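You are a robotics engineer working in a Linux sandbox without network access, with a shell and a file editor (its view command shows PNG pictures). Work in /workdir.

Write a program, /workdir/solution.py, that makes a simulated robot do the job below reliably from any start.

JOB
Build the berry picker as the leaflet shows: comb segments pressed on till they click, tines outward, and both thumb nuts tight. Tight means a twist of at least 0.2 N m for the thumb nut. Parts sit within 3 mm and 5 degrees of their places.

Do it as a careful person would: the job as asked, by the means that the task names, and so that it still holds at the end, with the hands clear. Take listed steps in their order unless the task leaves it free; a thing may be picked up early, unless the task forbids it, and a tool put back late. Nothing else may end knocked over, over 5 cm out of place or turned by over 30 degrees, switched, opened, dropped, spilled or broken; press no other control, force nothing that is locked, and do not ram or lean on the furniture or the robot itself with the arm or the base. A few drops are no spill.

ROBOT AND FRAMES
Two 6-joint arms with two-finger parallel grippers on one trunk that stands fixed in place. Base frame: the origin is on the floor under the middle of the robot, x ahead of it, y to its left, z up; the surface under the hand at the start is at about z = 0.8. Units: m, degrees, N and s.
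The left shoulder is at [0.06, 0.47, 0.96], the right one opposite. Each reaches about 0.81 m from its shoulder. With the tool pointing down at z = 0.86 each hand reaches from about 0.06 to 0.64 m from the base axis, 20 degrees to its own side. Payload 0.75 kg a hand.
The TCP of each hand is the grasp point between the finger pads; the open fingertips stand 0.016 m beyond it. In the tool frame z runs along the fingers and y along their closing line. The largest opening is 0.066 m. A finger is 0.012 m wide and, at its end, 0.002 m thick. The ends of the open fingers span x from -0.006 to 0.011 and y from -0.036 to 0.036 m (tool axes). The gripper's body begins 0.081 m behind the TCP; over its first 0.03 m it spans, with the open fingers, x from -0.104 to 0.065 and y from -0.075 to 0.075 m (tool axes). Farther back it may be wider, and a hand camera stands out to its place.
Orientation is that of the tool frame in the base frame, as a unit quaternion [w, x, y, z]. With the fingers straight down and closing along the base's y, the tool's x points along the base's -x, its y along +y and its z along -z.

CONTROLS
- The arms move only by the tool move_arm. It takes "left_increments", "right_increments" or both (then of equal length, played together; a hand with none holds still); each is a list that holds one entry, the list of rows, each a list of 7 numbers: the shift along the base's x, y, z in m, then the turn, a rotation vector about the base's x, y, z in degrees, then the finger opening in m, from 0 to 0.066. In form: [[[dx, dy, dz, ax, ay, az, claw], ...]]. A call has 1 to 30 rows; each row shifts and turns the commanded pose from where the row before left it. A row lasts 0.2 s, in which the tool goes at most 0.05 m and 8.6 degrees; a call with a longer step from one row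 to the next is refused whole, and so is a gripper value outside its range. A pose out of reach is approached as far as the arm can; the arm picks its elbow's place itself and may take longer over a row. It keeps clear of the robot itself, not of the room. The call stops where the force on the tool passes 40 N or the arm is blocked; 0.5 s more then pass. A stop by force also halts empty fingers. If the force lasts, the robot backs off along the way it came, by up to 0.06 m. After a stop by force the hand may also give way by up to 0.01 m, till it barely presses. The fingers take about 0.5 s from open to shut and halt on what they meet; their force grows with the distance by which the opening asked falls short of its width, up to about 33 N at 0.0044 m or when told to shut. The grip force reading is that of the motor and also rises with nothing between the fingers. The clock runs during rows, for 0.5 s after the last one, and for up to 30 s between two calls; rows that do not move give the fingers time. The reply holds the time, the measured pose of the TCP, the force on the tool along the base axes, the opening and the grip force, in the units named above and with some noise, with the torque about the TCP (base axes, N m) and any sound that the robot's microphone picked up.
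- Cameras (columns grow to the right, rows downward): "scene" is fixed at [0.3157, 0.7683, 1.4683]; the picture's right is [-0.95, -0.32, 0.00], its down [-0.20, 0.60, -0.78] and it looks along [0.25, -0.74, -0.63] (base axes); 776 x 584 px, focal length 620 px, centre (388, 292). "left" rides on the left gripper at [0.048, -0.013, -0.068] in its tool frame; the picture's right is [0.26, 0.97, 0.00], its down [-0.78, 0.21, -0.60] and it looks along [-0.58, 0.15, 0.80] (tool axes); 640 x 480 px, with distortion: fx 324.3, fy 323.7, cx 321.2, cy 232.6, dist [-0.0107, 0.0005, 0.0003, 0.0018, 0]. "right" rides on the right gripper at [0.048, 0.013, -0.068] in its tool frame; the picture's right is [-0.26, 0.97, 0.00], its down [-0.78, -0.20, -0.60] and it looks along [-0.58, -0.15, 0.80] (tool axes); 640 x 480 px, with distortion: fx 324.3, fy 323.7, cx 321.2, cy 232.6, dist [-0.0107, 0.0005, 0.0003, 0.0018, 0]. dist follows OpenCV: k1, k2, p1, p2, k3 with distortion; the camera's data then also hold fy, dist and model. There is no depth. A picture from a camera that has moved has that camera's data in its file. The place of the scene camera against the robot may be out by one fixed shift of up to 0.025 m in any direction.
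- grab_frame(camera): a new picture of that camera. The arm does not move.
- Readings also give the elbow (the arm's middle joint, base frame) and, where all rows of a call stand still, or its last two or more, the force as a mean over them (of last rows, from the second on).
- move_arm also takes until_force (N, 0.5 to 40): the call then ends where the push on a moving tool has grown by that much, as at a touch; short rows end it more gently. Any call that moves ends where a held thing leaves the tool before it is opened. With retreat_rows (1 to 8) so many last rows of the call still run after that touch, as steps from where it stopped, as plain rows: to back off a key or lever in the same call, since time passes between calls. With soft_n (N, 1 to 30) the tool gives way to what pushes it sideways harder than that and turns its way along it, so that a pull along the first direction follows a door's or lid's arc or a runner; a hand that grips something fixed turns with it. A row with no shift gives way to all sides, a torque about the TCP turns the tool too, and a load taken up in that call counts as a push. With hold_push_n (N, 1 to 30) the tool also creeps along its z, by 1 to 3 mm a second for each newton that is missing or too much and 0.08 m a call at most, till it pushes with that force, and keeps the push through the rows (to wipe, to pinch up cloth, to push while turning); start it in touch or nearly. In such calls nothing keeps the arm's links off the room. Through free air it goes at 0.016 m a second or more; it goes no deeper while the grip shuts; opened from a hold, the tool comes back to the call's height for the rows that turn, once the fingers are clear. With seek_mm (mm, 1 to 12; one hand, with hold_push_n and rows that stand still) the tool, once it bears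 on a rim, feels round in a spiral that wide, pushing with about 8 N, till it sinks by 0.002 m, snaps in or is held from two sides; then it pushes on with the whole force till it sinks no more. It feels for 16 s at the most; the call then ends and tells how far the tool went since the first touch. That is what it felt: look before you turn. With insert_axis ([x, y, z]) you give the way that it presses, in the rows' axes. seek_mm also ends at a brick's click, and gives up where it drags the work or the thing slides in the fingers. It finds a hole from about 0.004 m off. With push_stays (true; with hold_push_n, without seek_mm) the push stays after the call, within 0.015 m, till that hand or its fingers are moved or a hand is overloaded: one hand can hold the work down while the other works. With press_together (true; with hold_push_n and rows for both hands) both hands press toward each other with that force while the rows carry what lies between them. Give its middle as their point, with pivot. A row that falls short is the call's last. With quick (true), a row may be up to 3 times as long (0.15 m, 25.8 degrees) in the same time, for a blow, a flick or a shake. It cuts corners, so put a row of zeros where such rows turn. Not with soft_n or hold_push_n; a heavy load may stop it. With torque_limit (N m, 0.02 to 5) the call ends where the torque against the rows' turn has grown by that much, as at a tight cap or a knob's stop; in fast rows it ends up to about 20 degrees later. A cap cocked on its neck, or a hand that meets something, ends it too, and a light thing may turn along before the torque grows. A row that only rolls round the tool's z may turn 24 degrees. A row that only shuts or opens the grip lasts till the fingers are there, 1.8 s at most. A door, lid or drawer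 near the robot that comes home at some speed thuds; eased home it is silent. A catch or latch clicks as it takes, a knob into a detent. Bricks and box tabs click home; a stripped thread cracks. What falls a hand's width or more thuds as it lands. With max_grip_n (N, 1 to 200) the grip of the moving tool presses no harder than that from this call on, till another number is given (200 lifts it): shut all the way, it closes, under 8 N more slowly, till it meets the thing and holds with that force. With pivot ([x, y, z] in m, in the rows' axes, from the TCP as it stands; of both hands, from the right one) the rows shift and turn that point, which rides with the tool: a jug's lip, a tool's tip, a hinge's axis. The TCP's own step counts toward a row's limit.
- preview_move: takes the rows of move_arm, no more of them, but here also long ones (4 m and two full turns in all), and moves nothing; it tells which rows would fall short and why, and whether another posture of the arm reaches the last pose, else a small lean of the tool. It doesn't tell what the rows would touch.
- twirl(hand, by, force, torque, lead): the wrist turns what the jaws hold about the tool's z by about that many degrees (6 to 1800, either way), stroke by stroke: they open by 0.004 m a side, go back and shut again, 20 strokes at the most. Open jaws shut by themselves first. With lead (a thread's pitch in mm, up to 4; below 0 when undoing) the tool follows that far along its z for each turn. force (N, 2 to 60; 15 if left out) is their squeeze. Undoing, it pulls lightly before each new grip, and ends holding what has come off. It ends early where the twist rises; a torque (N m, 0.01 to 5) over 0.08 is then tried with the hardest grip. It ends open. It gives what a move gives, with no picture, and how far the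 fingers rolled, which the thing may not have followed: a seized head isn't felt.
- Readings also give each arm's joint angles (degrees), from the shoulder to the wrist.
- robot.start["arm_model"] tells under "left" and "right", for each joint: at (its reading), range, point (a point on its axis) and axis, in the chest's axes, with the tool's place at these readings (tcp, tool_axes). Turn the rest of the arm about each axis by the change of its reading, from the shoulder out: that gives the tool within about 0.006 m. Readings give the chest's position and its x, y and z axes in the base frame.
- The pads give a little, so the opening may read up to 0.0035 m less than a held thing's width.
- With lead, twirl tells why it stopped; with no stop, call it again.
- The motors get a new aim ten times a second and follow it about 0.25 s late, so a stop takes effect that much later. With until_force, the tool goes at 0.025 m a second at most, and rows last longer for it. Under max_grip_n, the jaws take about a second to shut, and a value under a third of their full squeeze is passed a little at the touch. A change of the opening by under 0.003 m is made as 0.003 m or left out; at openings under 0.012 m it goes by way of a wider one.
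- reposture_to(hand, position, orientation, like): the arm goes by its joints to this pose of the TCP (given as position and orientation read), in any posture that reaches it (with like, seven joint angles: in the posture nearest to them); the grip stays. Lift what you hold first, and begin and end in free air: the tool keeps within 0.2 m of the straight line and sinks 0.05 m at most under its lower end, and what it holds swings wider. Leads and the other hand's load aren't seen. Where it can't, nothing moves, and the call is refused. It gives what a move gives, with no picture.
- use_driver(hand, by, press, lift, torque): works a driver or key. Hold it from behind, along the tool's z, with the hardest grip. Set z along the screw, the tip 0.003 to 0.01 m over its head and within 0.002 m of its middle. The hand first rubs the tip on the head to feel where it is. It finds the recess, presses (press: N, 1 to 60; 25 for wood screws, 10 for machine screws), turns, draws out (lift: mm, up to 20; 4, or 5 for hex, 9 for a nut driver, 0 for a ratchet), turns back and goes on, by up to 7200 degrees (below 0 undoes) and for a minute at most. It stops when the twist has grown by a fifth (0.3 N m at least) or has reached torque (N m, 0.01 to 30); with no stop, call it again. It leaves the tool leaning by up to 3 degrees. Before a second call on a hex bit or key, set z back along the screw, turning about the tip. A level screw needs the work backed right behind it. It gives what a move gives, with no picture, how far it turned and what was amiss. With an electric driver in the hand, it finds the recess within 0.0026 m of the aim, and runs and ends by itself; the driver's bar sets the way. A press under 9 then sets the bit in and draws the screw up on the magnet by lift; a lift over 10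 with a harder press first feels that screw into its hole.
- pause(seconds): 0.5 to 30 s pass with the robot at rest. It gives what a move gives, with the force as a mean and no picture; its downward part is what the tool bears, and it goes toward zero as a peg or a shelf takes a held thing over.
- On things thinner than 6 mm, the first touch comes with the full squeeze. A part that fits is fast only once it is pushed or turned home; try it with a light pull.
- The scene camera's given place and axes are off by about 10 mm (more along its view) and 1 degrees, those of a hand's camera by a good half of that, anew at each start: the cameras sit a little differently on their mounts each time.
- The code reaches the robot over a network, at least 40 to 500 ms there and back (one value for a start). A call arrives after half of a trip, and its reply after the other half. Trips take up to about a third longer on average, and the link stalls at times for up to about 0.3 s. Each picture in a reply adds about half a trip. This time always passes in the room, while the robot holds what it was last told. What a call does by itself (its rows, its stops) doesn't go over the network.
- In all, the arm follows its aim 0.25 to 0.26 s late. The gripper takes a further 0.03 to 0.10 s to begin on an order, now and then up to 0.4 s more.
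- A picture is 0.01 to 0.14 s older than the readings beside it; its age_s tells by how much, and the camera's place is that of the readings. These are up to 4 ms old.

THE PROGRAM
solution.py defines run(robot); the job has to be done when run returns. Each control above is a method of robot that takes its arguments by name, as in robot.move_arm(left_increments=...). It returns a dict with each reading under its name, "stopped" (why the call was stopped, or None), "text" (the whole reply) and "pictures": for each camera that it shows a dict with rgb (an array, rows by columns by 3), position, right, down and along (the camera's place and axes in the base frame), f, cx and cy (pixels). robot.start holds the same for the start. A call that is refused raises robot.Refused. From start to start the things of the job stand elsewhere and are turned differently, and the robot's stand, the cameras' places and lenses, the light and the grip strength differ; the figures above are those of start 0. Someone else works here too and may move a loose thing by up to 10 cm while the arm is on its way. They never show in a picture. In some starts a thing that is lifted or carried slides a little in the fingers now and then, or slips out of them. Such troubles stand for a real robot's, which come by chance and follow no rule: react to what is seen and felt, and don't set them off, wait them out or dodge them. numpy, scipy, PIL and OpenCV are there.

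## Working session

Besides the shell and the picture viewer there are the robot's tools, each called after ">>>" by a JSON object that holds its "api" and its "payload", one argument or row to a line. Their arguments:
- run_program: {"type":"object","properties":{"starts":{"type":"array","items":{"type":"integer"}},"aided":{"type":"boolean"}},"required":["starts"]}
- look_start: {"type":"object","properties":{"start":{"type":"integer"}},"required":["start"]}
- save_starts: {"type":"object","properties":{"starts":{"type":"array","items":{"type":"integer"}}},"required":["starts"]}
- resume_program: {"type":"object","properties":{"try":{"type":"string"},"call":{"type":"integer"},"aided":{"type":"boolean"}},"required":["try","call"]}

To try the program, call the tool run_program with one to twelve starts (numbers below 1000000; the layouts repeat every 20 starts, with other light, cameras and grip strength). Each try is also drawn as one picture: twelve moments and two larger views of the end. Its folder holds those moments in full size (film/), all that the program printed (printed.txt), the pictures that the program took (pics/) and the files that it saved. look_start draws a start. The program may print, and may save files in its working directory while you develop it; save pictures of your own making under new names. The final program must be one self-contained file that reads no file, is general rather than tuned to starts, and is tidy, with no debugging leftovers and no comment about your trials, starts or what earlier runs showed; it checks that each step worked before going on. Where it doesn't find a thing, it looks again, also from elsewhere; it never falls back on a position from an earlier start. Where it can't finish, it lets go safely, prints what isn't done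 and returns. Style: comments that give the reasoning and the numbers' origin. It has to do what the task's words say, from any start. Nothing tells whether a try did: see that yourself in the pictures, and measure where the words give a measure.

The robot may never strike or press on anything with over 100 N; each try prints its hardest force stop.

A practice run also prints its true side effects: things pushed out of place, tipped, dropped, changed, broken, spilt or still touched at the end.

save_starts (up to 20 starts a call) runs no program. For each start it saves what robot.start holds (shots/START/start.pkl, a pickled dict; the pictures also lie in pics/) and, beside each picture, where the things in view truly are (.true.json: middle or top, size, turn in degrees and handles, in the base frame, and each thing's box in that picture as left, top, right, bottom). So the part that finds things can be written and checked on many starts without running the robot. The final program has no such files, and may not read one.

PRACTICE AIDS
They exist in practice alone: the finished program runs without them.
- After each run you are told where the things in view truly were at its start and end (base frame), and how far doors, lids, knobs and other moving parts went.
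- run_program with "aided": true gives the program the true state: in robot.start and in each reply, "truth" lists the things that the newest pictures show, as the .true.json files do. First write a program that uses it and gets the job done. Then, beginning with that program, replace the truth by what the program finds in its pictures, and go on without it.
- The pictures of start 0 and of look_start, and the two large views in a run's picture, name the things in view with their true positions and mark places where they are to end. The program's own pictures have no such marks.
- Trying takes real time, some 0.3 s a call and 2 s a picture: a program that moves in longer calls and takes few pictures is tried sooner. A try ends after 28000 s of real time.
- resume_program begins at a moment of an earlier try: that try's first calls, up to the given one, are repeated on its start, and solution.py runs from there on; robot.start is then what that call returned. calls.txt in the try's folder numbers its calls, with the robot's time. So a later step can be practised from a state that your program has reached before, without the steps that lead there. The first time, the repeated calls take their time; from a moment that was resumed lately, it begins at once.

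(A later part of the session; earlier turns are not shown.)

```bash
cd /workdir; cat src/a_geom.py src/b_shape.py src/c_pic.py
```

```text
import functools
import itertools

import cv2
import numpy as np
from scipy.spatial import ConvexHull
from scipy.spatial.transform import Rotation

# ---------------------------------------------------------------------------
# Poses are 4 x 4 matrices; lengths in m and angles in rad unless a name or
# a factor (MM, DEG) says otherwise.
# ---------------------------------------------------------------------------
MM = 1e-3
DEG = np.pi / 180
X, Y, Z = np.eye(3)


def rot(vector):
    return cv2.Rodrigues(np.asarray(vector, float))[0]


def rotvec(matrix):
    return Rotation.from_matrix(matrix[:3, :3]).as_rotvec()


def pose(at=(0, 0, 0), turn=None):
    T = np.eye(4)
    T[:3, 3] = at
    if turn is not None:
        T[:3, :3] = turn
    return T


def flat(x, y, z, yaw=0.0):
    return pose((x, y, z), rot(Z * yaw))


def inv(T):
    return pose(-T[:3, :3].T @ T[:3, 3], T[:3, :3].T)


def apply(T, points):
    return np.asarray(points) @ T[:3, :3].T + T[:3, 3]


def shifted(T, by):
    moved = T.copy()
    moved[..., :3, 3] += by
    return moved


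def nudge(T, step):
    """T shifted by step[:3] and turned by step[3:], both in its own axes."""
    return T @ pose(step[:3], rot(step[3:]))


def between(A, B):
    """The step with which nudge takes A to B."""
    D = inv(A) @ B
    return np.r_[D[:3, 3], rotvec(D)]


def adjoint(T):
    """Turns a small step in T's own axes into the same step in T's parent frame."""
    A = np.zeros((6, 6))
    A[:3, :3] = A[3:, 3:] = T[:3, :3]
    A[:3, 3:] = np.cross(T[:3, 3], T[:3, :3].T).T
    return A


def yaw_of(T):
    return np.arctan2(T[1, 0] - T[0, 1], T[0, 0] + T[1, 1])


def tilt_of(T):
    return np.arccos(np.clip(T[2, 2], -1, 1))


def wrap(angle):
    return (angle + np.pi) % (2 * np.pi) - np.pi


def unit(v):
    return v / np.maximum(np.linalg.norm(v, axis=-1, keepdims=True), 1e-12)


def spread(shift_mm, turn_deg):
    """Covariance of a pose from the standard deviations of its six numbers."""
    return np.diag(np.r_[np.ones(3) * shift_mm * MM, np.ones(3) * turn_deg * DEG] ** 2)


# ---------------------------------------------------------------------------
# Models of the parts: points along their edges, and convex solids that hide
# edges from a camera and that the hand has to keep clear of.
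# ---------------------------------------------------------------------------
WOOD, RED, YELLOW, BLACK, METAL, HOLE, BOARD, TINE = range(8)
# How much an edge counts in a fit. Bright metal mirrors its ground, which shifts its outline.
TRUST = np.array([1, 1, 1, 1, 0.7, 1, 1, 0.06])


class Shape:
    """Built in mm, kept in m."""

    def __init__(self):
        self.rows, self.solids, self.corners = [], [], []

    def edge(self, a, b, n1, n2, stuff, pitch=3.0, radius=0.0, count=None):
        """An edge between faces with normals n1 and n2, or (radius) a round bar's flank."""
        a, b = np.array(a, float), np.array(b, float)
        count = count or max(2, int(round(np.linalg.norm(b - a) / pitch)))
        for s in (np.arange(count) + 0.7) / (count + 0.4):
            self.rows.append([*(a + s * (b - a)) * MM, *unit(b - a), *n1, *n2, radius * MM, stuff])

    def ring(self, centre, axis, radius, stuff, count=12):
        """A rim: of a cylinder's end that faces along axis, or of a hole."""
        u = unit(np.cross(axis, X if abs(axis[0]) < 0.9 else Y))
        for angle in (np.arange(count) + 0.5) * 2 * np.pi / count:
            out = rot(np.array(axis) * angle) @ u
            self.rows.append([*(centre + radius * out) * MM, *np.cross(axis, out), *axis,
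                              *(axis if stuff == HOLE else out), 0, stuff])
            if stuff == HOLE:
                self.rows[-1][9:12] = out

    def solid(self, outline, axis, low, high):
        """A convex prism; outline runs anticlockwise round the axis (0, 1 or 2)."""
        u, v, w = np.roll(np.eye(3), -axis - 1, axis=0)
        ring = np.array(outline, float) @ [u, v]
        normals = unit(np.cross(np.roll(ring, -1, axis=0) - ring, w))
        self.solids.append((np.vstack([normals, w, -w]),
                            np.r_[(normals * ring).sum(1), high, -low] * MM))
        self.corners.append(np.vstack([ring + low * w, ring + high * w]) * MM)

    def prism(self, outline, axis, low, high, stuff, pieces=None, pitch=3.0):
        """A prism with its edges; pieces splits an outline that is not convex."""
        u, v, w = np.roll(np.eye(3), -axis - 1, axis=0)
        ring = np.array(outline, float) @ [u, v]
        normals = unit(np.cross(np.roll(ring, -1, axis=0) - ring, w))
        for i, (a, b) in enumerate(zip(ring, np.roll(ring, -1, axis=0))):
            self.edge(a + low * w, b + low * w, normals[i], -w, stuff, pitch)
            self.edge(a + high * w, b + high * w, normals[i], w, stuff, pitch)
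            if np.cross(normals[i - 1], normals[i]) @ w > 0:
                self.edge(a + low * w, a + high * w, normals[i - 1], normals[i], stuff, pitch)
        for piece in pieces or [outline]:
            self.solid(piece, axis, low, high)

    def box(self, xs, ys, zs, stuff, pitch=3.0):
        outline = [(xs[0], ys[0]), (xs[1], ys[0]), (xs[1], ys[1]), (xs[0], ys[1])]
        self.prism(outline, 2, *zs, stuff, pitch=pitch)

    def bar(self, centre, axis, low, high, radius, stuff, pitch=3.0, cone=0.0):
        """A round bar along an axis; its last stretch of length cone tapers."""
        u, v, w = np.roll(np.eye(3), -axis - 1, axis=0)
        c = centre[0] * u + centre[1] * v
        for side in (-1, 1):
            self.edge(c + low * w, c + (high - cone) * w, w, w, stuff, pitch, side * radius)
        angles = np.arange(8) * np.pi / 4
        self.solid(np.c_[np.cos(angles), np.sin(angles)] * radius + centre, axis, low, high)

    def lump(self, corners, stuff, pitch=3.0):
        """The convex body round some corners."""
        corners = np.array(corners, float)
        hull = ConvexHull(corners)
        normals = hull.equations[:, :3]
        for i, k in itertools.product(range(len(normals)), range(3)):
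            j = hull.neighbors[i, k]
            if i < j and normals[i] @ normals[j] < 0.95:
                self.edge(*corners[np.delete(hull.simplices[i], k)], normals[i], normals[j], stuff, pitch)
        self.solids.append((normals, -hull.equations[:, 3] * MM))
        self.corners.append(corners * MM)

    def add(self, other, T):
        rows = np.array(other.rows)
        turned = (rows[:, :12].reshape(-1, 4, 3) @ T[:3, :3].T).reshape(-1, 12)
        turned[:, :3] += T[:3, 3]
        self.rows += np.c_[turned, rows[:, 12:]].tolist()
        self.solids += [(n @ T[:3, :3].T, b + n @ T[:3, :3].T @ T[:3, 3]) for n, b in other.solids]
        self.corners += [apply(T, c) for c in other.corners]

    def done(self):
        rows = np.array(self.rows)
        self.points, self.tangents = rows[:, 0:3], rows[:, 3:6]
        self.n1, self.n2, self.radius = rows[:, 6:9], rows[:, 9:12], rows[:, 12]
        self.stuff = rows[:, 13].astype(int)
        # All solids get the same number of faces, so that they are tested in one go.
        most = max(len(b) for _, b in self.solids)
        self.faces = np.array([np.resize(n, (most, 3)) for n, _ in self.solids])
        self.offsets = np.array([np.resize(b, most) for _, b in self.solids])
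        self.hull = np.vstack(self.corners)
        self.probes = np.vstack([self.hull, (self.points + np.cross(self.tangents, (0.6, 0.64, 0.48))
                                             * self.radius[:, None])[::2]])
        self.low, self.high = self.hull.min(0), self.hull.max(0)
        self.middle, self.span = (self.low + self.high) / 2, np.linalg.norm(self.high - self.low) / 2
        return self

    def outline(self, eye):
        """Edge points as seen from eye: place, way out of the part, and whether
        the point is on the outline (else on a crease) and faces the eye at all."""
        view = unit(eye - self.points)
        across = unit(np.cross(self.tangents, view))
        points = self.points + across * self.radius[:, None]
        f1, f2 = (self.n1 * view).sum(1), (self.n2 * view).sum(1)
        is_round, is_hole = self.radius != 0, self.stuff == HOLE
        out = np.where(is_round[:, None], across * np.sign(self.radius)[:, None], self.n1 + self.n2)
        out[is_hole] = self.n2[is_hole]
        rim = is_round | is_hole | (np.minimum(f1, f2) < 0)
        seen = np.where(is_hole, f1 > 0.3, is_round | (np.maximum(f1, f2) > 0.03))
        return points, across * np.sign((across * out).sum(1))[:, None], rim, seen

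    def hides(self, points, eye, slack=0.3 * MM):
        """Which of the lines from points to eye pass through the part."""
        start = np.einsum('sfk,nk->nsf', self.faces, points) - self.offsets + slack
        end = self.faces @ eye - self.offsets + slack
        with np.errstate(divide='ignore', invalid='ignore'):
            cross = start / (start - end)
        enter = np.where(start > 0, np.where(end < 0, cross, 2.0), 0.0).max(2)
        leave = np.where((start <= 0) & (end > 0), cross, 1.0).min(2)
        return (enter < leave).any(1)

    def distance(self, points, far):
        """About how far the nearest of the points lies outside the part, up to far."""
        points = points[((points > self.low - far) & (points < self.high + far)).all(1)]
        return (self.faces @ points.T - self.offsets[..., None]).max(1).min(initial=far)


def clearance(a, A, b, B, far=20 * MM):
    """About how far shape a at pose A is from shape b at pose B, up to far."""
    D = inv(A) @ B
    if np.linalg.norm(apply(D, b.middle) - a.middle) > a.span + b.span + far:
        return far
    return min(a.distance(apply(D, b.probes), far), b.distance(apply(inv(D), a.probes), far))


# ---------------------------------------------------------------------------
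# Pictures, and fitting a model's edges to them.
# ---------------------------------------------------------------------------
class Picture:
    def __init__(self, data):
        self.rgb = np.asarray(data['rgb']).astype(np.float32)
        self.smooth = cv2.GaussianBlur(self.rgb, (0, 0), 0.6)
        self.f = np.array([data['f'], data.get('fy', data['f'])])
        self.centre = np.array([data['cx'], data['cy']])
        self.dist = np.array(data.get('dist', np.zeros(5)), float)
        u, _, vt = np.linalg.svd(np.c_[data['right'], data['down'], data['along']])
        self.told = pose(data['position'], u @ vt)
        self.free = np.ones(self.rgb.shape[:2], bool)

    def project(self, points):
        """Pixels of points that are given in the camera's axes."""
        xy = points[..., :2] / np.maximum(points[..., 2:], 5 * MM)
        x, y = np.moveaxis(np.clip(xy, -2, 2), -1, 0)
        k1, k2, p1, p2, k3 = self.dist
        r2 = x * x + y * y
        k = 1 + r2 * (k1 + r2 * (k2 + r2 * k3))
        return np.stack([x * k + 2 * p1 * x * y + p2 * (r2 + 2 * x * x),
                         y * k + 2 * p2 * x * y + p1 * (r2 + 2 * y * y)], -1) * self.f + self.centre

    def rays(self, pixels):
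        matrix = np.array([[self.f[0], 0, self.centre[0]], [0, self.f[1], self.centre[1]], [0, 0, 1]])
        xy = cv2.undistortPoints(np.array(pixels, float).reshape(-1, 1, 2), matrix, self.dist)[:, 0]
        return np.c_[xy, np.ones(len(xy))]

    def shows(self, pixels, border=3):
        height, width = self.free.shape
        u, v = np.moveaxis(np.round(pixels).astype(int), -1, 0)
        inside = (u >= border) & (u < width - border) & (v >= border) & (v < height - border)
        return inside & self.free[v.clip(0, height - 1), u.clip(0, width - 1)]

    def sample(self, pixels):
        pixels = pixels.astype(np.float32)
        return cv2.remap(self.smooth, pixels[..., 0], pixels[..., 1], cv2.INTER_CUBIC,
                         borderMode=cv2.BORDER_REPLICATE)


def hues(rgb):
    """log(R/G) and log(G/B), which a shadow leaves alone; the 12 calms the noise in the dark."""
    logs = np.log(np.maximum(rgb, 0) + 12)
    return logs[..., 0] - logs[..., 1], logs[..., 1] - logs[..., 2], logs.mean(-1)


def soft(value, low, high):
    return np.clip((value - low) / (high - low), 0, 1)


def likeness(stuff, inner, outer):
    """How well (0.1 to 1) the colours on the two sides of an outline suit the part's stuff."""
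    (u1, v1, l1), (u0, v0, l0) = hues(inner), hues(outer)
    suits = np.choose(stuff[:, None], [
        soft(u1 - u0 + 0.3 * (v1 - v0), -0.02, 0.1) * soft(u1, 0.6, 0.4),    # wood
        soft(u1 - u0, 0.03, 0.25) * soft(u1, 0.15, 0.35),                    # red
        soft(v1 - v0, 0.03, 0.2) * soft(v1, 0.15, 0.35),                     # yellow, brass
        soft(inner.max(-1), 200, 150) * (0.5 + 0.5 * soft(l0 - l1, -0.1, 0.1)),    # black
        np.ones_like(u1),                                                    # metal mirrors anything
        soft(l0 - l1, 0.0, 0.2),                                             # hole
        soft(u0 - u1, 0.0, 0.08),                                            # green board
        np.ones_like(u1)])                                                   # tine
    return 0.1 + 0.9 * suits


def visible_edges(picture, shape, T, others=()):
    """The model's edge points that the picture can show, for the model at T in the camera's axes.
    others are (shape, pose in the camera's axes) of things that may stand in the way."""
    eye = inv(T)[:3, 3]
    points, out, rim, seen = shape.outline(eye)
    in_camera = apply(T, points)
    pixels = picture.project(in_camera)
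    keep = np.flatnonzero(seen & picture.shows(pixels) & (in_camera[:, 2] > 15 * MM))
    keep = keep[~shape.hides(points[keep], eye)]
    for other, U in others:
        back = inv(U)
        keep = keep[~other.hides(apply(back, in_camera[keep]), back[:3, 3], slack=-0.5 * MM)]
    along = picture.project(apply(T, points[keep] + shape.tangents[keep] * 0.2 * MM)) - pixels[keep]
    normal = unit(along)[:, ::-1] * (1, -1)
    outward = picture.project(apply(T, points[keep] + out[keep] * 0.2 * MM)) - pixels[keep]
    normal *= np.where((normal * outward).sum(1) < 0, -1, 1)[:, None]
    return keep, points[keep], pixels[keep], normal, rim[keep]


def edge_profiles(picture, pixels, normal, stuff, rim, reach):
    """Along each point's normal, at whole pixels from -reach to reach: how much there is an
    edge (0 to 1, only at the steepest places), and where exactly it lies."""
    steps = np.arange(-reach - 3, reach + 4)
    line = pixels[:, None] + normal[:, None] * steps[:, None]
    aside = normal[:, None, ::-1] * (1.2, -1.2)
    before, here, after = (picture.sample(line + k * aside) for k in (-1, 0, 1))
    colour = (before + here + after) / 3
    slope = np.linalg.norm(colour[:, 2:] - colour[:, :-2], axis=2) / 2
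    left, middle, right = slope[:, 1:-3], slope[:, 2:-2], slope[:, 3:-1]
    peak = (middle > left) & (middle >= right) & picture.shows(line[:, 3:-3], 2)
    where = steps[3:-3] + np.clip(0.5 * (left - right) / np.minimum(left - 2 * middle + right, -1e-6), -0.5, 0.5)
    # An edge that crosses the model's edge at an angle is not that edge.
    skew = np.linalg.norm(after - before, axis=2)[:, 3:-3] / 2.4
    contrast = middle / (2.0 + 0.03 * colour[:, 3:-3].mean(2))
    worth = peak * contrast ** 2 / (1 + contrast ** 2) * soft(skew / (middle + 1), 0.7, 0.3)
    suits = likeness(stuff, colour[:, 1:-5], colour[:, 5:-1])
    return worth * np.where(rim[:, None], suits, 0.7), where


def pixel_slopes(picture, T, points, normal):
    """How far each edge point moves along its normal for a small step of T."""
    p = apply(T, points)
    n = normal * picture.f
    g = np.c_[n, -(n * p[:, :2]).sum(1) / p[:, 2]] / p[:, 2:] @ T[:3, :3]
    return np.c_[g, np.cross(points, g)]


class Fit:
    """A model's pose in the camera's axes (T), what the picture alone tells about it (info,
    with pull, the gradient at T), the covariance with the guess counted in, the share of the
    edge points that were met (score) and how many there are."""

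    def __init__(self, T, info, pull, covariance, score, count):
        self.T, self.info, self.pull, self.covariance = T, info, pull, covariance
        self.score, self.count = score, count


# Edges are found to about 0.4 px, but neighbours err alike; so each counts as 1.2 px.
EDGE_NOISE = 1.2


def refine(picture, shape, T, guess, covariance, others=(), widths=(3.0, 1.8, 1.1, 0.8)):
    """Draws the model from T onto the nearest edges, ever more narrowly."""
    prior = np.linalg.inv(covariance)
    for width in widths:
        keep, points, pixels, normal, rim = visible_edges(picture, shape, T, others)
        if len(keep) < 8:
            return Fit(guess, np.zeros((6, 6)), np.zeros(6), covariance, 0.0, len(keep))
        worth, where = edge_profiles(picture, pixels, normal, shape.stuff[keep], rim, int(2.5 * width) + 1)
        J = pixel_slopes(picture, T, points, normal)
        gone, step = between(guess, T), np.zeros(6)
        for _ in range(5):
            miss = where - (J @ step)[:, None]
            share = worth * np.exp(-0.5 * (miss / width) ** 2)
            met = share.max(1)
            share *= TRUST[shape.stuff[keep], None] / (share.sum(1, keepdims=True) + 0.15)
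            info = (J.T * share.sum(1)) @ J / EDGE_NOISE ** 2
            pull = J.T @ (share * miss).sum(1) / EDGE_NOISE ** 2
            change = np.linalg.solve(info + prior, pull - prior @ (gone + step))
            step += change
        T = nudge(T, step)
    score = np.average(met, weights=np.sqrt(TRUST[shape.stuff[keep]]))
    return Fit(T, info, pull - info @ change, np.linalg.inv(info + prior), score, len(keep))


def fit(picture, shape, guess, covariance, others=(), tries=3):
    """The best pose near a guess. Many poses that the guess allows are scored against the edge
    profiles, the best ones are bred on, and the winners are refined."""
    keep, points, pixels, normal, rim = visible_edges(picture, shape, guess, others)
    if len(keep) < 8:
        return Fit(guess, np.zeros((6, 6)), np.zeros(6), covariance, 0.0, len(keep))
    rng = np.random.default_rng(len(keep))
    some = rng.permutation(len(keep))[:260]
    root = np.linalg.cholesky(covariance)
    J = pixel_slopes(picture, guess, points[some], normal[some]) @ root
    reach = int(np.clip(2.8 * np.percentile(np.linalg.norm(J, axis=1), 85), 5, 70))
    worth, _ = edge_profiles(picture, pixels[some], normal[some], shape.stuff[keep[some]], rim[some], reach)
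    # In these axes the guess is a unit ball, and gain tells the pixels moved for a unit step.
    _, gain, axes = np.linalg.svd(J / np.sqrt(len(some)), full_matrices=False)
    J, root = J @ axes.T, root @ axes.T
    offsets = np.arange(-reach, reach + 1)
    rows = np.arange(len(some))
    crowd = rng.normal(size=(2500, 6)) * np.where(gain > 2, 1.2, 0.3)
    for width in (4.0, 3.0, 2.2, 1.6, 1.2):
        bell = np.exp(-0.5 * (np.arange(-10, 11) / width) ** 2)
        padded = np.pad(worth, ((0, 0), (10, 10)))
        near = np.max([padded[:, i:i + len(offsets)] * b for i, b in enumerate(bell) if b > 0.05], axis=0)
        near[:, [0, -1]] = 0
        cells = np.clip(np.rint(crowd @ J.T).astype(int) + reach, 0, 2 * reach)
        scores = near[rows, cells].mean(1) - 0.004 * (crowd ** 2).sum(1)
        best = distinct(crowd[np.argsort(-scores)[:300]], gain, 1.5 * width, 10)
        jitter = rng.normal(size=(len(best), 90, 6)) * np.minimum(0.5 * width / gain, 0.5)
        jitter[:, 0] = 0
        crowd = (best[:, None] + jitter).reshape(-1, 6)
    fits = [refine(picture, shape, nudge(guess, root @ c), guess, covariance, others)
            for c in distinct(best, gain, 3.0, tries)]
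    for f in fits:      # a pose must not gain by hiding the edges that don't suit it
        f.score *= min(f.count / len(keep), 1)
    return max(fits, key=lambda f: f.score - 0.004 * surprise(between(guess, f.T), covariance))


def distinct(crowd, gain, pixels, most):
    """The first few of the crowd that lie that many pixels from each other."""
    kept = []
    while len(crowd) and len(kept) < most:
        kept.append(crowd[0])
        crowd = crowd[np.linalg.norm((crowd - crowd[0]) * gain, axis=1) > pixels]
    return np.array(kept)


def surprise(step, covariance):
    return step @ np.linalg.solve(covariance, step)
```

```bash
cd /workdir; cat src/c_zparts.py src/d_arm.py
```

```text
# ---------------------------------------------------------------------------
# The parts, in mm, measured from many views of them. Each has its origin in the
# middle of its underside and the floor's axes: x from the comb to the back, z up.
# ---------------------------------------------------------------------------
PLATE = 9.0          # thickness of the floor and of the handle plate
WALL = 62.0          # height of the sides and the back
ROD_X, ROD_Y, ROD_TOP = 11.5, 61.5, 94.0
COMB_X, COMB_PITCH = -54.0, 18.0
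BACK_X, NOTCH_X = 59.0, -30.0


def make_floor():
    s = Shape()
    s.box((-65, 65), (-68, 68), (0, PLATE), WOOD)
    for i, x in itertools.product(range(6), (COMB_X - 5.5, COMB_X + 5.5)):
        stud = (x, (i - 2.5) * COMB_PITCH)
        s.bar(stud, 2, PLATE, PLATE + 10, 2.35, METAL, pitch=4, cone=1.5)
        s.ring(np.r_[stud, PLATE + 10], Z, 1.4, METAL, 4)
    for (x, y), side in itertools.product([(COMB_X, ROD_Y), (50, ROD_Y), (BACK_X, 35)], (-1, 1)):
        s.bar((x, side * y), 2, PLATE, PLATE + 14, 3.0, METAL, cone=1.2)
        s.ring(np.r_[x, side * y, PLATE + 13], Z, 2.9, METAL, 6)
    for side in (-1, 1):
        s.bar((ROD_X, side * ROD_Y), 2, PLATE, ROD_TOP, 2.75, METAL, cone=2)
        s.ring(np.r_[ROD_X, side * ROD_Y, ROD_TOP], Z, 1.9, METAL, 6)
    return s.done()


def make_comb():
    s = Shape()
    s.box((-11, 11), (-8.5, 8.5), (0, 18), BLACK, pitch=1.5)
    for y in (-4.5, 4.5):
        s.bar((y, 4.0), 0, -87, -11, 1.5, TINE, pitch=4)
    return s.done()


def make_bar():
    s = Shape()
    s.prism([(-68, 0), (-55, 0), (-55, 19), (55, 19), (55, 0), (68, 0), (68, 28), (-68, 28)],
            0, -9.8, 9.8, METAL,
            [[(-68, 0), (-55, 0), (-55, 28), (-68, 28)], [(55, 0), (68, 0), (68, 28), (55, 28)],
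             [(-68, 19), (68, 19), (68, 28), (-68, 28)]])
    for side in (-1, 1):
        s.ring(np.r_[0, side * ROD_Y, 28], Z, 3.5, HOLE)
    return s.done()


def make_side():
    s = Shape()
    s.prism([(0, -42), (28.3, -42), (28.3, -65), (41.5, -65), (WALL, -42), (WALL, -35), (53, -35),
             (53, -25), (WALL, -25), (WALL, 65), (0, 65)], 1, -6.5, 6.5, RED,
            [[(0, -42), (53, -42), (53, 65), (0, 65)],
             [(28.3, -65), (41.5, -65), (WALL, -42), (WALL, -35), (28.3, -35)],
             [(28.3, -25), (WALL, -25), (WALL, 65), (28.3, 65)]])
    for x in (ROD_X, 50):
        s.ring(np.r_[x, 0, WALL], Z, 3.4, HOLE)
    return s.done()


def make_back():
    s = Shape()
    s.box((-6, 6), (-54, 54), (0, WALL), RED)
    for y in (-35, 35):
        s.ring(np.r_[0, y, WALL], Z, 3.4, HOLE)
    return s.done()


def make_gate():
    s = Shape()
    s.box((-2, 2), (-52, 52), (0, 48), YELLOW)
    s.bar((48, 0), 1, -67, 67, 3.9, YELLOW)
    for side in (-1, 1):
        s.ring(np.r_[0, side * 67, 48], Y * side, 3.9, YELLOW)
    return s.done()


def make_lid():
    """The handle plate."""
    s = Shape()
    s.box((-53.5, 53.5), (-68, 68), (0, PLATE), WOOD)
    for side in (-1, 1):
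        s.box(sorted((side * 41.5, side * 50.5)), (-8.5, 8.5), (PLATE, 51), WOOD)
        s.ring(np.r_[0, side * ROD_Y, PLATE], Z, 3.4, HOLE)
        for x in np.arange(-38, 39, 4.0):    # the grip is a barrel, 22 mm across in its middle
            s.edge((x - 1, 0, 41.5), (x + 1, 0, 41.5), X, X, RED, count=1,
                   radius=side * (11.1 - 2.0 * (x / 41.5) ** 2))
    angles = np.arange(8) * np.pi / 4
    s.solid(np.c_[np.cos(angles), np.sin(angles)] * 9.5 + (0, 41.5), 0, -41.5, 41.5)
    return s.done()


def make_nut():
    s = Shape()
    s.bar((0, 0), 2, 4, 16, 13, YELLOW, pitch=2)
    s.ring(np.r_[0, 0, 16], Z, 13, YELLOW, 36)
    s.ring(np.r_[0, 0, 4], -Z, 13, YELLOW, 36)
    s.ring(np.r_[0, 0, 16], Z, 3.1, HOLE, 16)
    return s.done()


def make_block(half_x, half_y, height, stuff, pitch=4.0):
    s = Shape()
    s.box((-half_x, half_x), (-half_y, half_y), (0, height), stuff, pitch)
    return s.done()


def make_board():
    """The work board, with its origin on top."""
    s = Shape()
    s.box((-210, 210), (-380, 380), (-15, 0), BOARD, pitch=12)
    return s.done()


def make_surroundings():
    """What stands round the board and is tall: a grow bag off its left end, the leaflet behind."""
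    s = Shape()
    angles = np.arange(20) * np.pi / 10
    s.prism(np.c_[np.cos(angles), np.sin(angles)] * 172 + (-16, 581), 2, -15, 235, BLACK, pitch=25)
    s.box((235, 400), (-500, 500), (-15, 400), BLACK, pitch=100)
    return s.done()


SHAPES = dict(board=make_board(), surroundings=make_surroundings(),
              floor=make_floor(), comb=make_comb(), bar=make_bar(), side=make_side(),
              back=make_back(), gate=make_gate(), lid=make_lid(), nut=make_nut(),
              side_rack=make_block(45, 52, 18, WOOD), back_rack=make_block(47, 45, 18, WOOD))


# Where the parts belong on the floor, in the leaflet's order.
SEATS = dict(comb=[(COMB_X, (i - 2.5) * COMB_PITCH, PLATE) for i in range(6)],
             bar=[(COMB_X, 0, PLATE)],
             side=[(0, ROD_Y, PLATE), (0, -ROD_Y, PLATE)],
             back=[(BACK_X, 0, PLATE)],
             gate=[(NOTCH_X, 0, PLATE + 53 + 3.9 - 48)],
             lid=[(ROD_X, 0, PLATE + WALL)],
             nut=[(ROD_X, ROD_Y, 2 * PLATE + WALL), (ROD_X, -ROD_Y, 2 * PLATE + WALL)])
# How far above its seat a part clears its neighbours.
CLEAR = dict(comb=18, bar=18, side=85, back=62, gate=53, lid=23, nut=14)
# Where it has to be threaded on or in: the height above its seat, and the points of it that must hit.
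ENTRIES = dict(comb=[(10, [(-11, 0, 0), (11, 0, 0)])],
               bar=[(15, [(0, -ROD_Y, 0), (0, ROD_Y, 0)])],
               side=[(85, [(ROD_X, 0, 0)]), (14, [(50, 0, 0)])],
               back=[(62, [(0, -30, 0), (0, 30, 0)]), (14, [(0, -35, 0), (0, 35, 0)])],
               gate=[(7, [(0, -ROD_Y, 48), (0, ROD_Y, 48)])],
               lid=[(23, [(0, -ROD_Y, 0), (0, ROD_Y, 0)])],
               nut=[(14, [(0, 0, 0)])])
# How many turns about its z leave a part looking the same.
SYMMETRY = dict(comb=1, side=1, bar=2, back=2, gate=2, lid=2, nut=24)

# ---------------------------------------------------------------------------
# The arms. Joints are (waist, shoulder, elbow, forearm roll, wrist pitch, tool roll).
# Poses are kept in the work frame: that of the picker's floor where it was first seen.
# ---------------------------------------------------------------------------
UPPER = np.array([0.06, 0.0, 0.3])      # shoulder to elbow at rest, from arm_model
FOREARM, HAND = 0.3, 0.1998             # elbow to wrist, wrist to TCP
DOWN = np.diag([-1.0, 1.0, -1.0])       # the tool pointing down, its camera toward the robot
TIP = np.array([3.3, 0, 16]) * MM       # middle of the fingertips' edge in the tool frame
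OPEN = 0.066
# A joint's aim has to lead it by the sag to carry the arm, and by the band on top of that to
# overcome its friction. Measured by stepping the arms to and fro, with the wrist 0.5 m out;
# the shoulder's figures grow with that distance, by the last two (per m).
SAG = np.array([0, -1.24, -0.52, 0, 0, 0]) * DEG
BAND = np.array([0.26, 0.76, 0.33, 0.12, 0.14, 0.26]) * DEG
SAG_GROWTH, BAND_GROWTH = -3.2 * DEG, 1.4 * DEG
STIFFNESS = np.array([75, 150, 185, 38, 40, 25])    # N m for a radian of lead, from the same steps
# What is unknown about an arm before it has seen anything, as standard deviations after the
# manual's figures: six joint zeros, the camera's place on the hand, the robot's place.
ARM_DOUBT = np.r_[np.array([1, 1, 1, 2.5, 2.5, 4]) * DEG, [7 * MM] * 3, [0.6 * DEG] * 3,
                  np.array([15, 15, 8]) * MM, np.array([0.4, 0.4, 2]) * DEG]
# What these 18 numbers leave unexplained of a well-seen pose.
ARM_NOISE = spread(0.3, 0.1)


def finger_pieces(gap):
    """Corners (mm, tool frame) of the fingers' blades and of their thick roots."""
    blade = [(x, y, 16) for x in (-1.7, 8.3) for y in (0, 1.6)]
    neck = [(x, y, -25) for x in (-16.4, 16.4) for y in (4.1, 19.7)]
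    root = [(x, y, z) for x in (-26, 26) for y in (4.1, 30) for z in (-43, -81)]
    return [(np.array(piece) + (0, gap / MM / 2, 0)) * (1, side, 1)
            for piece in (blade + neck, neck + root) for side in (-1, 1)]


def make_blades(gap):
    s = Shape()
    for piece in finger_pieces(gap)[:2]:
        s.lump(piece, BLACK, pitch=1.5)
    return s.done()


@functools.lru_cache(None)
def make_hand(gap):
    """All that rides with the tool, as one hand's camera shows the other hand."""
    s = Shape()
    for piece in finger_pieces(gap):
        s.lump(piece, BLACK, pitch=4)
    s.box((-30, 27), (-75, 75), (-102, -81), BLACK, 8)       # the fingers' rail
    s.box((27, 64), (-25, 25), (-88, -60), BLACK, 8)         # the camera on its stalk
    s.box((-104, -30), (-23, 23), (-135, -97), BLACK, 8)     # the bracket opposite
    s.box((-32, 32), (-32, 32), (-230, -102), BLACK, 15)     # the wrist
    return s.done()


def glide(A, B, shift=10 * MM, turn=4 * DEG):
    """Poses on the straight way from A to B, in steps no longer than given."""
    way, swing = B[:3, 3] - A[:3, 3], rotvec(B @ inv(A))
    count = int(max(np.linalg.norm(way) / shift, np.linalg.norm(swing) / turn)) + 1
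    return np.array([pose(A[:3, 3] + way * s, rot(swing * s) @ A[:3, :3])
                     for s in np.arange(1, count + 1) / count])


def joint_line(a, b):
    """Rows from a to b at about 0.2 m/s."""
    count = int(np.max(np.abs(b - a) / (np.array([4, 4, 5, 7, 7, 8]) * DEG))) + 1
    return list(np.linspace(a, b, count + 1)[1:])


class Arm:
    def __init__(self, robot, name):
        self.robot, self.name = robot, name
        self.sign = -1 if name == 'left' else 1
        start = robot.start
        self.shoulder = np.add(start['chest position'], start['arm_model'][name]['point'][1])
        self.base = np.eye(4)
        self.errors, self.doubt, self.sightings = np.zeros(18), np.diag(ARM_DOUBT ** 2), []
        self.grip, self.load = OPEN, None
        self.hold = self.taken = None       # the load's pose in the tool frame: now, and when it was taken
        self.take_readings(start)
        self.mount = inv(self.chain(self.q)) @ Picture(start['pictures'][name]).told
        # The joints' aims, the way each last moved (-1, 0, 1), and the lead that was found missing.
        self.aim, self.way, self.bias = self.q, np.zeros(6), np.zeros(6)

    # ----- kinematics -----
    def chain(self, q, joints=False):
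        """The tool's pose for joint angles q as the motors reckon it (and elbow and wrist)."""
        upper = rot(Z * self.sign * q[0]) @ rot(Y * q[1])
        fore = upper @ rot(Y * q[2])
        wrist = fore @ rot(Z * self.sign * q[3]) @ rot(Y * q[4])
        elbow_at = self.shoulder + upper @ UPPER
        wrist_at = elbow_at + fore[:, 2] * FOREARM
        T = pose(wrist_at + wrist[:, 2] * HAND, wrist @ rot(Z * self.sign * q[5]))
        return (T, elbow_at, wrist_at) if joints else T

    def solve(self, T):
        """The inverse of chain, elbow up; T may be a stack of poses."""
        w = T[..., :3, 3] - HAND * T[..., :3, 2] - self.shoulder
        upper, crank = np.linalg.norm(UPPER), np.arctan2(UPPER[0], UPPER[2])
        heading = np.arctan2(w[..., 1], w[..., 0])
        bend = np.arccos(np.clip(((w ** 2).sum(-1) - upper ** 2 - FOREARM ** 2) / (2 * upper * FOREARM), -1, 1))
        lift = (np.arctan2(np.hypot(w[..., 0], w[..., 1]), w[..., 2])
                - np.arctan2(FOREARM * np.sin(bend), upper + FOREARM * np.cos(bend)))
        fore = Rotation.from_euler('ZY', np.stack([heading, lift + bend], -1).reshape(-1, 2)).as_matrix()
        M = np.swapaxes(fore, 1, 2).reshape(T[..., :3, :3].shape) @ T[..., :3, :3]
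        return np.stack([self.sign * heading, lift - crank, bend + crank,
                         self.sign * np.arctan2(M[..., 1, 2], M[..., 0, 2]),
                         np.arccos(np.clip(M[..., 2, 2], -1, 1)),
                         self.sign * np.arctan2(M[..., 2, 1], -M[..., 2, 0])], -1)

    def footing(self, errors=None):
        """The robot's base frame in the work frame."""
        return nudge(np.eye(4), (self.errors if errors is None else errors)[12:]) @ self.base

    def tool_at(self, q, errors=None):
        """Where the tool truly is when the motors read q."""
        errors = self.errors if errors is None else errors
        return self.footing(errors) @ self.chain(q + errors[:6])

    def lens(self, errors=None):
        """Where the camera truly is in the tool frame."""
        return nudge(self.mount, (self.errors if errors is None else errors)[6:12])

    def joints_for(self, T):
        return self.solve(inv(self.footing()) @ T) - self.errors[:6]

    @property
    def tool(self):
        return self.tool_at(self.q)

    # ----- learning the arm's errors from pictures -----
    def expect(self, q, T, errors=None):
        """A pose in the camera's axes: of the work frame at joint angles q, else of the tool."""
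        camera = self.lens(errors) if q is None else self.tool_at(q, errors) @ self.lens(errors)
        return inv(camera) @ T

    def slopes(self, q, T):
        here = self.expect(q, T)
        return np.array([between(here, self.expect(q, T, self.errors + step)) for step in np.eye(18) * 1e-5]).T / 1e-5

    def doubt_of(self, q, T):
        J = self.slopes(q, T)
        return J @ self.doubt @ J.T + ARM_NOISE

    def learn(self, q, T, found):
        """Takes in that a thing at the known pose T was found thus in a picture."""
        damp = np.linalg.inv(np.eye(6) + found.info @ ARM_NOISE)
        self.sightings.append((q, T, found.T, damp @ found.info, damp @ found.pull))
        for _ in range(3):
            info = np.diag(ARM_DOUBT ** -2.0)
            pull = -info @ self.errors
            for q, T, seen, weight, lean in self.sightings:
                J = self.slopes(q, T)
                info += J.T @ weight @ J
                pull += J.T @ (lean - weight @ between(seen, self.expect(q, T)))
            self.doubt = np.linalg.inv(info)
            self.errors = self.errors + self.doubt @ pull

    # ----- moving -----
    def aim_for(self, q, way):
        farther = np.hypot(*(self.chain(q, joints=True)[2] - self.shoulder)[:2]) - 0.5
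        aim = q + SAG + way * BAND + self.bias
        aim[1] += farther * (SAG_GROWTH + way[1] * BAND_GROWTH)
        return aim

    def take_readings(self, reply):
        w, x, y, z = reply[self.name + '_orientation']
        self.q = self.solve(pose(reply[self.name + '_position'], Rotation.from_quat([x, y, z, w]).as_matrix()))
        self.gap = reply[self.name + '_finger_gap']
        self.reply = reply

    def anchor(self, q):
        """Goes to q by absolute pose, after which the commanded pose is known exactly."""
        T = self.chain(q)
        x, y, z, w = Rotation.from_matrix(T[:3, :3]).as_quat()
        self.take_readings(self.robot.reposture_to(hand=self.name, position=T[:3, 3].tolist(), orientation=[w, x, y, z],
                                                   like=np.insert(q / DEG, 2, 0).tolist()))
        self.aim, self.way = np.array(q), np.zeros(6)

    def send(self, aims, **options):
        """Sends joint aims as rows; tells whether all of them were played."""
        rows, last = [], self.chain(self.aim)
        for T in [T for q in aims for T in [self.chain(q)]]:
            for step in glide(last, T, 49 * MM, 8.5 * DEG):
                rows.append([*(step[:3, 3] - last[:3, 3]), *rotvec(step @ inv(last)) / DEG, self.grip])
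                last = step
        rows = np.round(rows, 6).tolist()
        for i in range(0, len(rows), 30):
            reply = self.robot.move_arm(**{self.name + '_increments': [rows[i:i + 30]]}, **options)
            self.take_readings(reply)
            if reply['stopped'] or any('out of reach' in key for key in reply):
                self.aim, self.way = self.q, np.zeros(6)
                return False
        self.aim = np.array(aims[-1])
        return True

    def jacobian(self, q, point=(0, 0, 0)):
        """How a point of the tool shifts and the tool turns, in the work frame, with each joint."""
        here = self.tool_at(q)
        near = [self.tool_at(q + step) for step in np.eye(6) * 1e-5]
        return np.array([np.r_[apply(T, point) - apply(here, point), rotvec(T @ inv(here))] for T in near]).T / 1e-5

    def aims_along(self, path):
        last, aims = self.q, []
        for q in path:
            moves = np.abs(q - last) > 0.05 * DEG
            self.way = np.where(moves, np.sign(q - last), self.way)
            last = np.where(moves, q, last)
            aims.append(self.aim_for(last, self.way))
        return aims

    def follow(self, path, rest=1, **options):
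        """Takes the joints along a path, each aim leading by the joint's band."""
        aims = self.aims_along(path)
        return self.send(aims + aims[-1:] * rest, **options)

    def line(self, T, shift=15 * MM, turn=6 * DEG, **options):
        return self.follow(self.joints_for(glide(self.tool, T, shift, turn)), **options)

    def ramp(self, T, point, drift=(0, 0), roll=0.03 * DEG):
        """The way down to T, as a function that gives the tool's pose at a height above it.

        A joint at rest may be anywhere within its band, but one that slides trails its aim by a
        known amount. So the tool also tilts a little as it comes down, about a point of its own,
        just enough to keep the waist and the elbow sliding (by roll and 0.06 degrees a mm).
        drift is a sideways offset for each unit of height, to pass a neighbour."""
        J, up = self.jacobian(self.joints_for(T), point), np.r_[drift, 1]
        plain = np.linalg.solve(J, np.r_[up, 0, 0, 0])
        rates = plain[0] + np.copysign(roll / MM, plain[0]), min(plain[2], -0.06 * DEG / MM)
        tilt = J[3:] @ np.linalg.solve(np.vstack([J[[0, 1, 2, 5]], np.eye(6)[[0, 2]]]), np.r_[up, 0, rates])
        pivot = apply(T, point)

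        def at(height):
            turn = rot(tilt * max(height, 0))
            return pose(pivot - turn @ pivot + (up if height > 0 else Z) * height, turn) @ T
        return at

    def come_down(self, ramp, top, bottom, step=2 * MM, fresh=False):
        """Slides down a ramp between two heights; if fresh, it goes to the first of them first."""
        path = [self.joints_for(ramp(h)) for h in np.linspace(top, bottom, int((top - bottom) / step) + 2)]
        aims = self.aims_along([*self.joints_for(glide(self.tool, ramp(top), 6 * MM)), path[0]]) if fresh else []
        self.way = np.sign(self.joints_for(ramp(1 * MM)) - self.joints_for(ramp(3 * MM)))
        aims += [self.aim_for(q, self.way) for q in path]
        return self.send(aims + aims[-1:] * 2)

    def adapt(self, T, gain=0.5):
        """After a free slide to T. Half of the miss is chance, so only the other half is made good."""
        self.bias = np.clip(self.bias + gain * (self.joints_for(T) - self.q), -0.8 * DEG, 0.8 * DEG)

    def push(self, force, point):
        """Presses straight down from where the tool is. A command that merely lies lower would
        push sideways as well, so each joint gets the lead that its share of the load needs."""
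        lead = self.jacobian(self.q, point)[:3].T @ (-Z * force) / STIFFNESS
        self.way = np.where(np.abs(lead) > 0.2 * BAND, np.sign(lead), 0)
        return self.send(np.linspace(self.aim, self.aim_for(self.q, self.way) + lead, 4)[[1, 2, 3, 3, 3]])

    def relax(self):
        self.way = np.zeros(6)
        return self.send(np.linspace(self.aim, self.aim_for(self.q, self.way), 3)[[1, 2, 2]])

    # ----- seeing -----
    def photo(self):
        picture = Picture(self.robot.grab_frame(camera=self.name)['pictures'][self.name])
        picture.q, picture.gap = self.solve(picture.told @ inv(self.mount)), self.gap
        self.mask_fingers(picture)
        return picture

    def mask_fingers(self, picture, margin=3):
        mask = np.zeros(picture.free.shape, np.uint8)
        for piece in finger_pieces(picture.gap):
            # Points all over the piece, as some of its corners lie behind the lens.
            share = np.linspace(0, 1, 9)[:, None, None, None]
            points = apply(inv(self.lens()), (piece * share + piece[:, None] * (1 - share)).reshape(-1, 3) * MM)
            points = points[points[:, 2] > 6 * MM]
            pixels = points[:, :2] / points[:, 2:] * picture.f + picture.centre
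            cv2.fillConvexPoly(mask, cv2.convexHull(np.round(pixels).astype(np.int32)), 1)
        picture.free = cv2.dilate(mask, np.ones((2 * margin + 1,) * 2, np.uint8)) == 0
```

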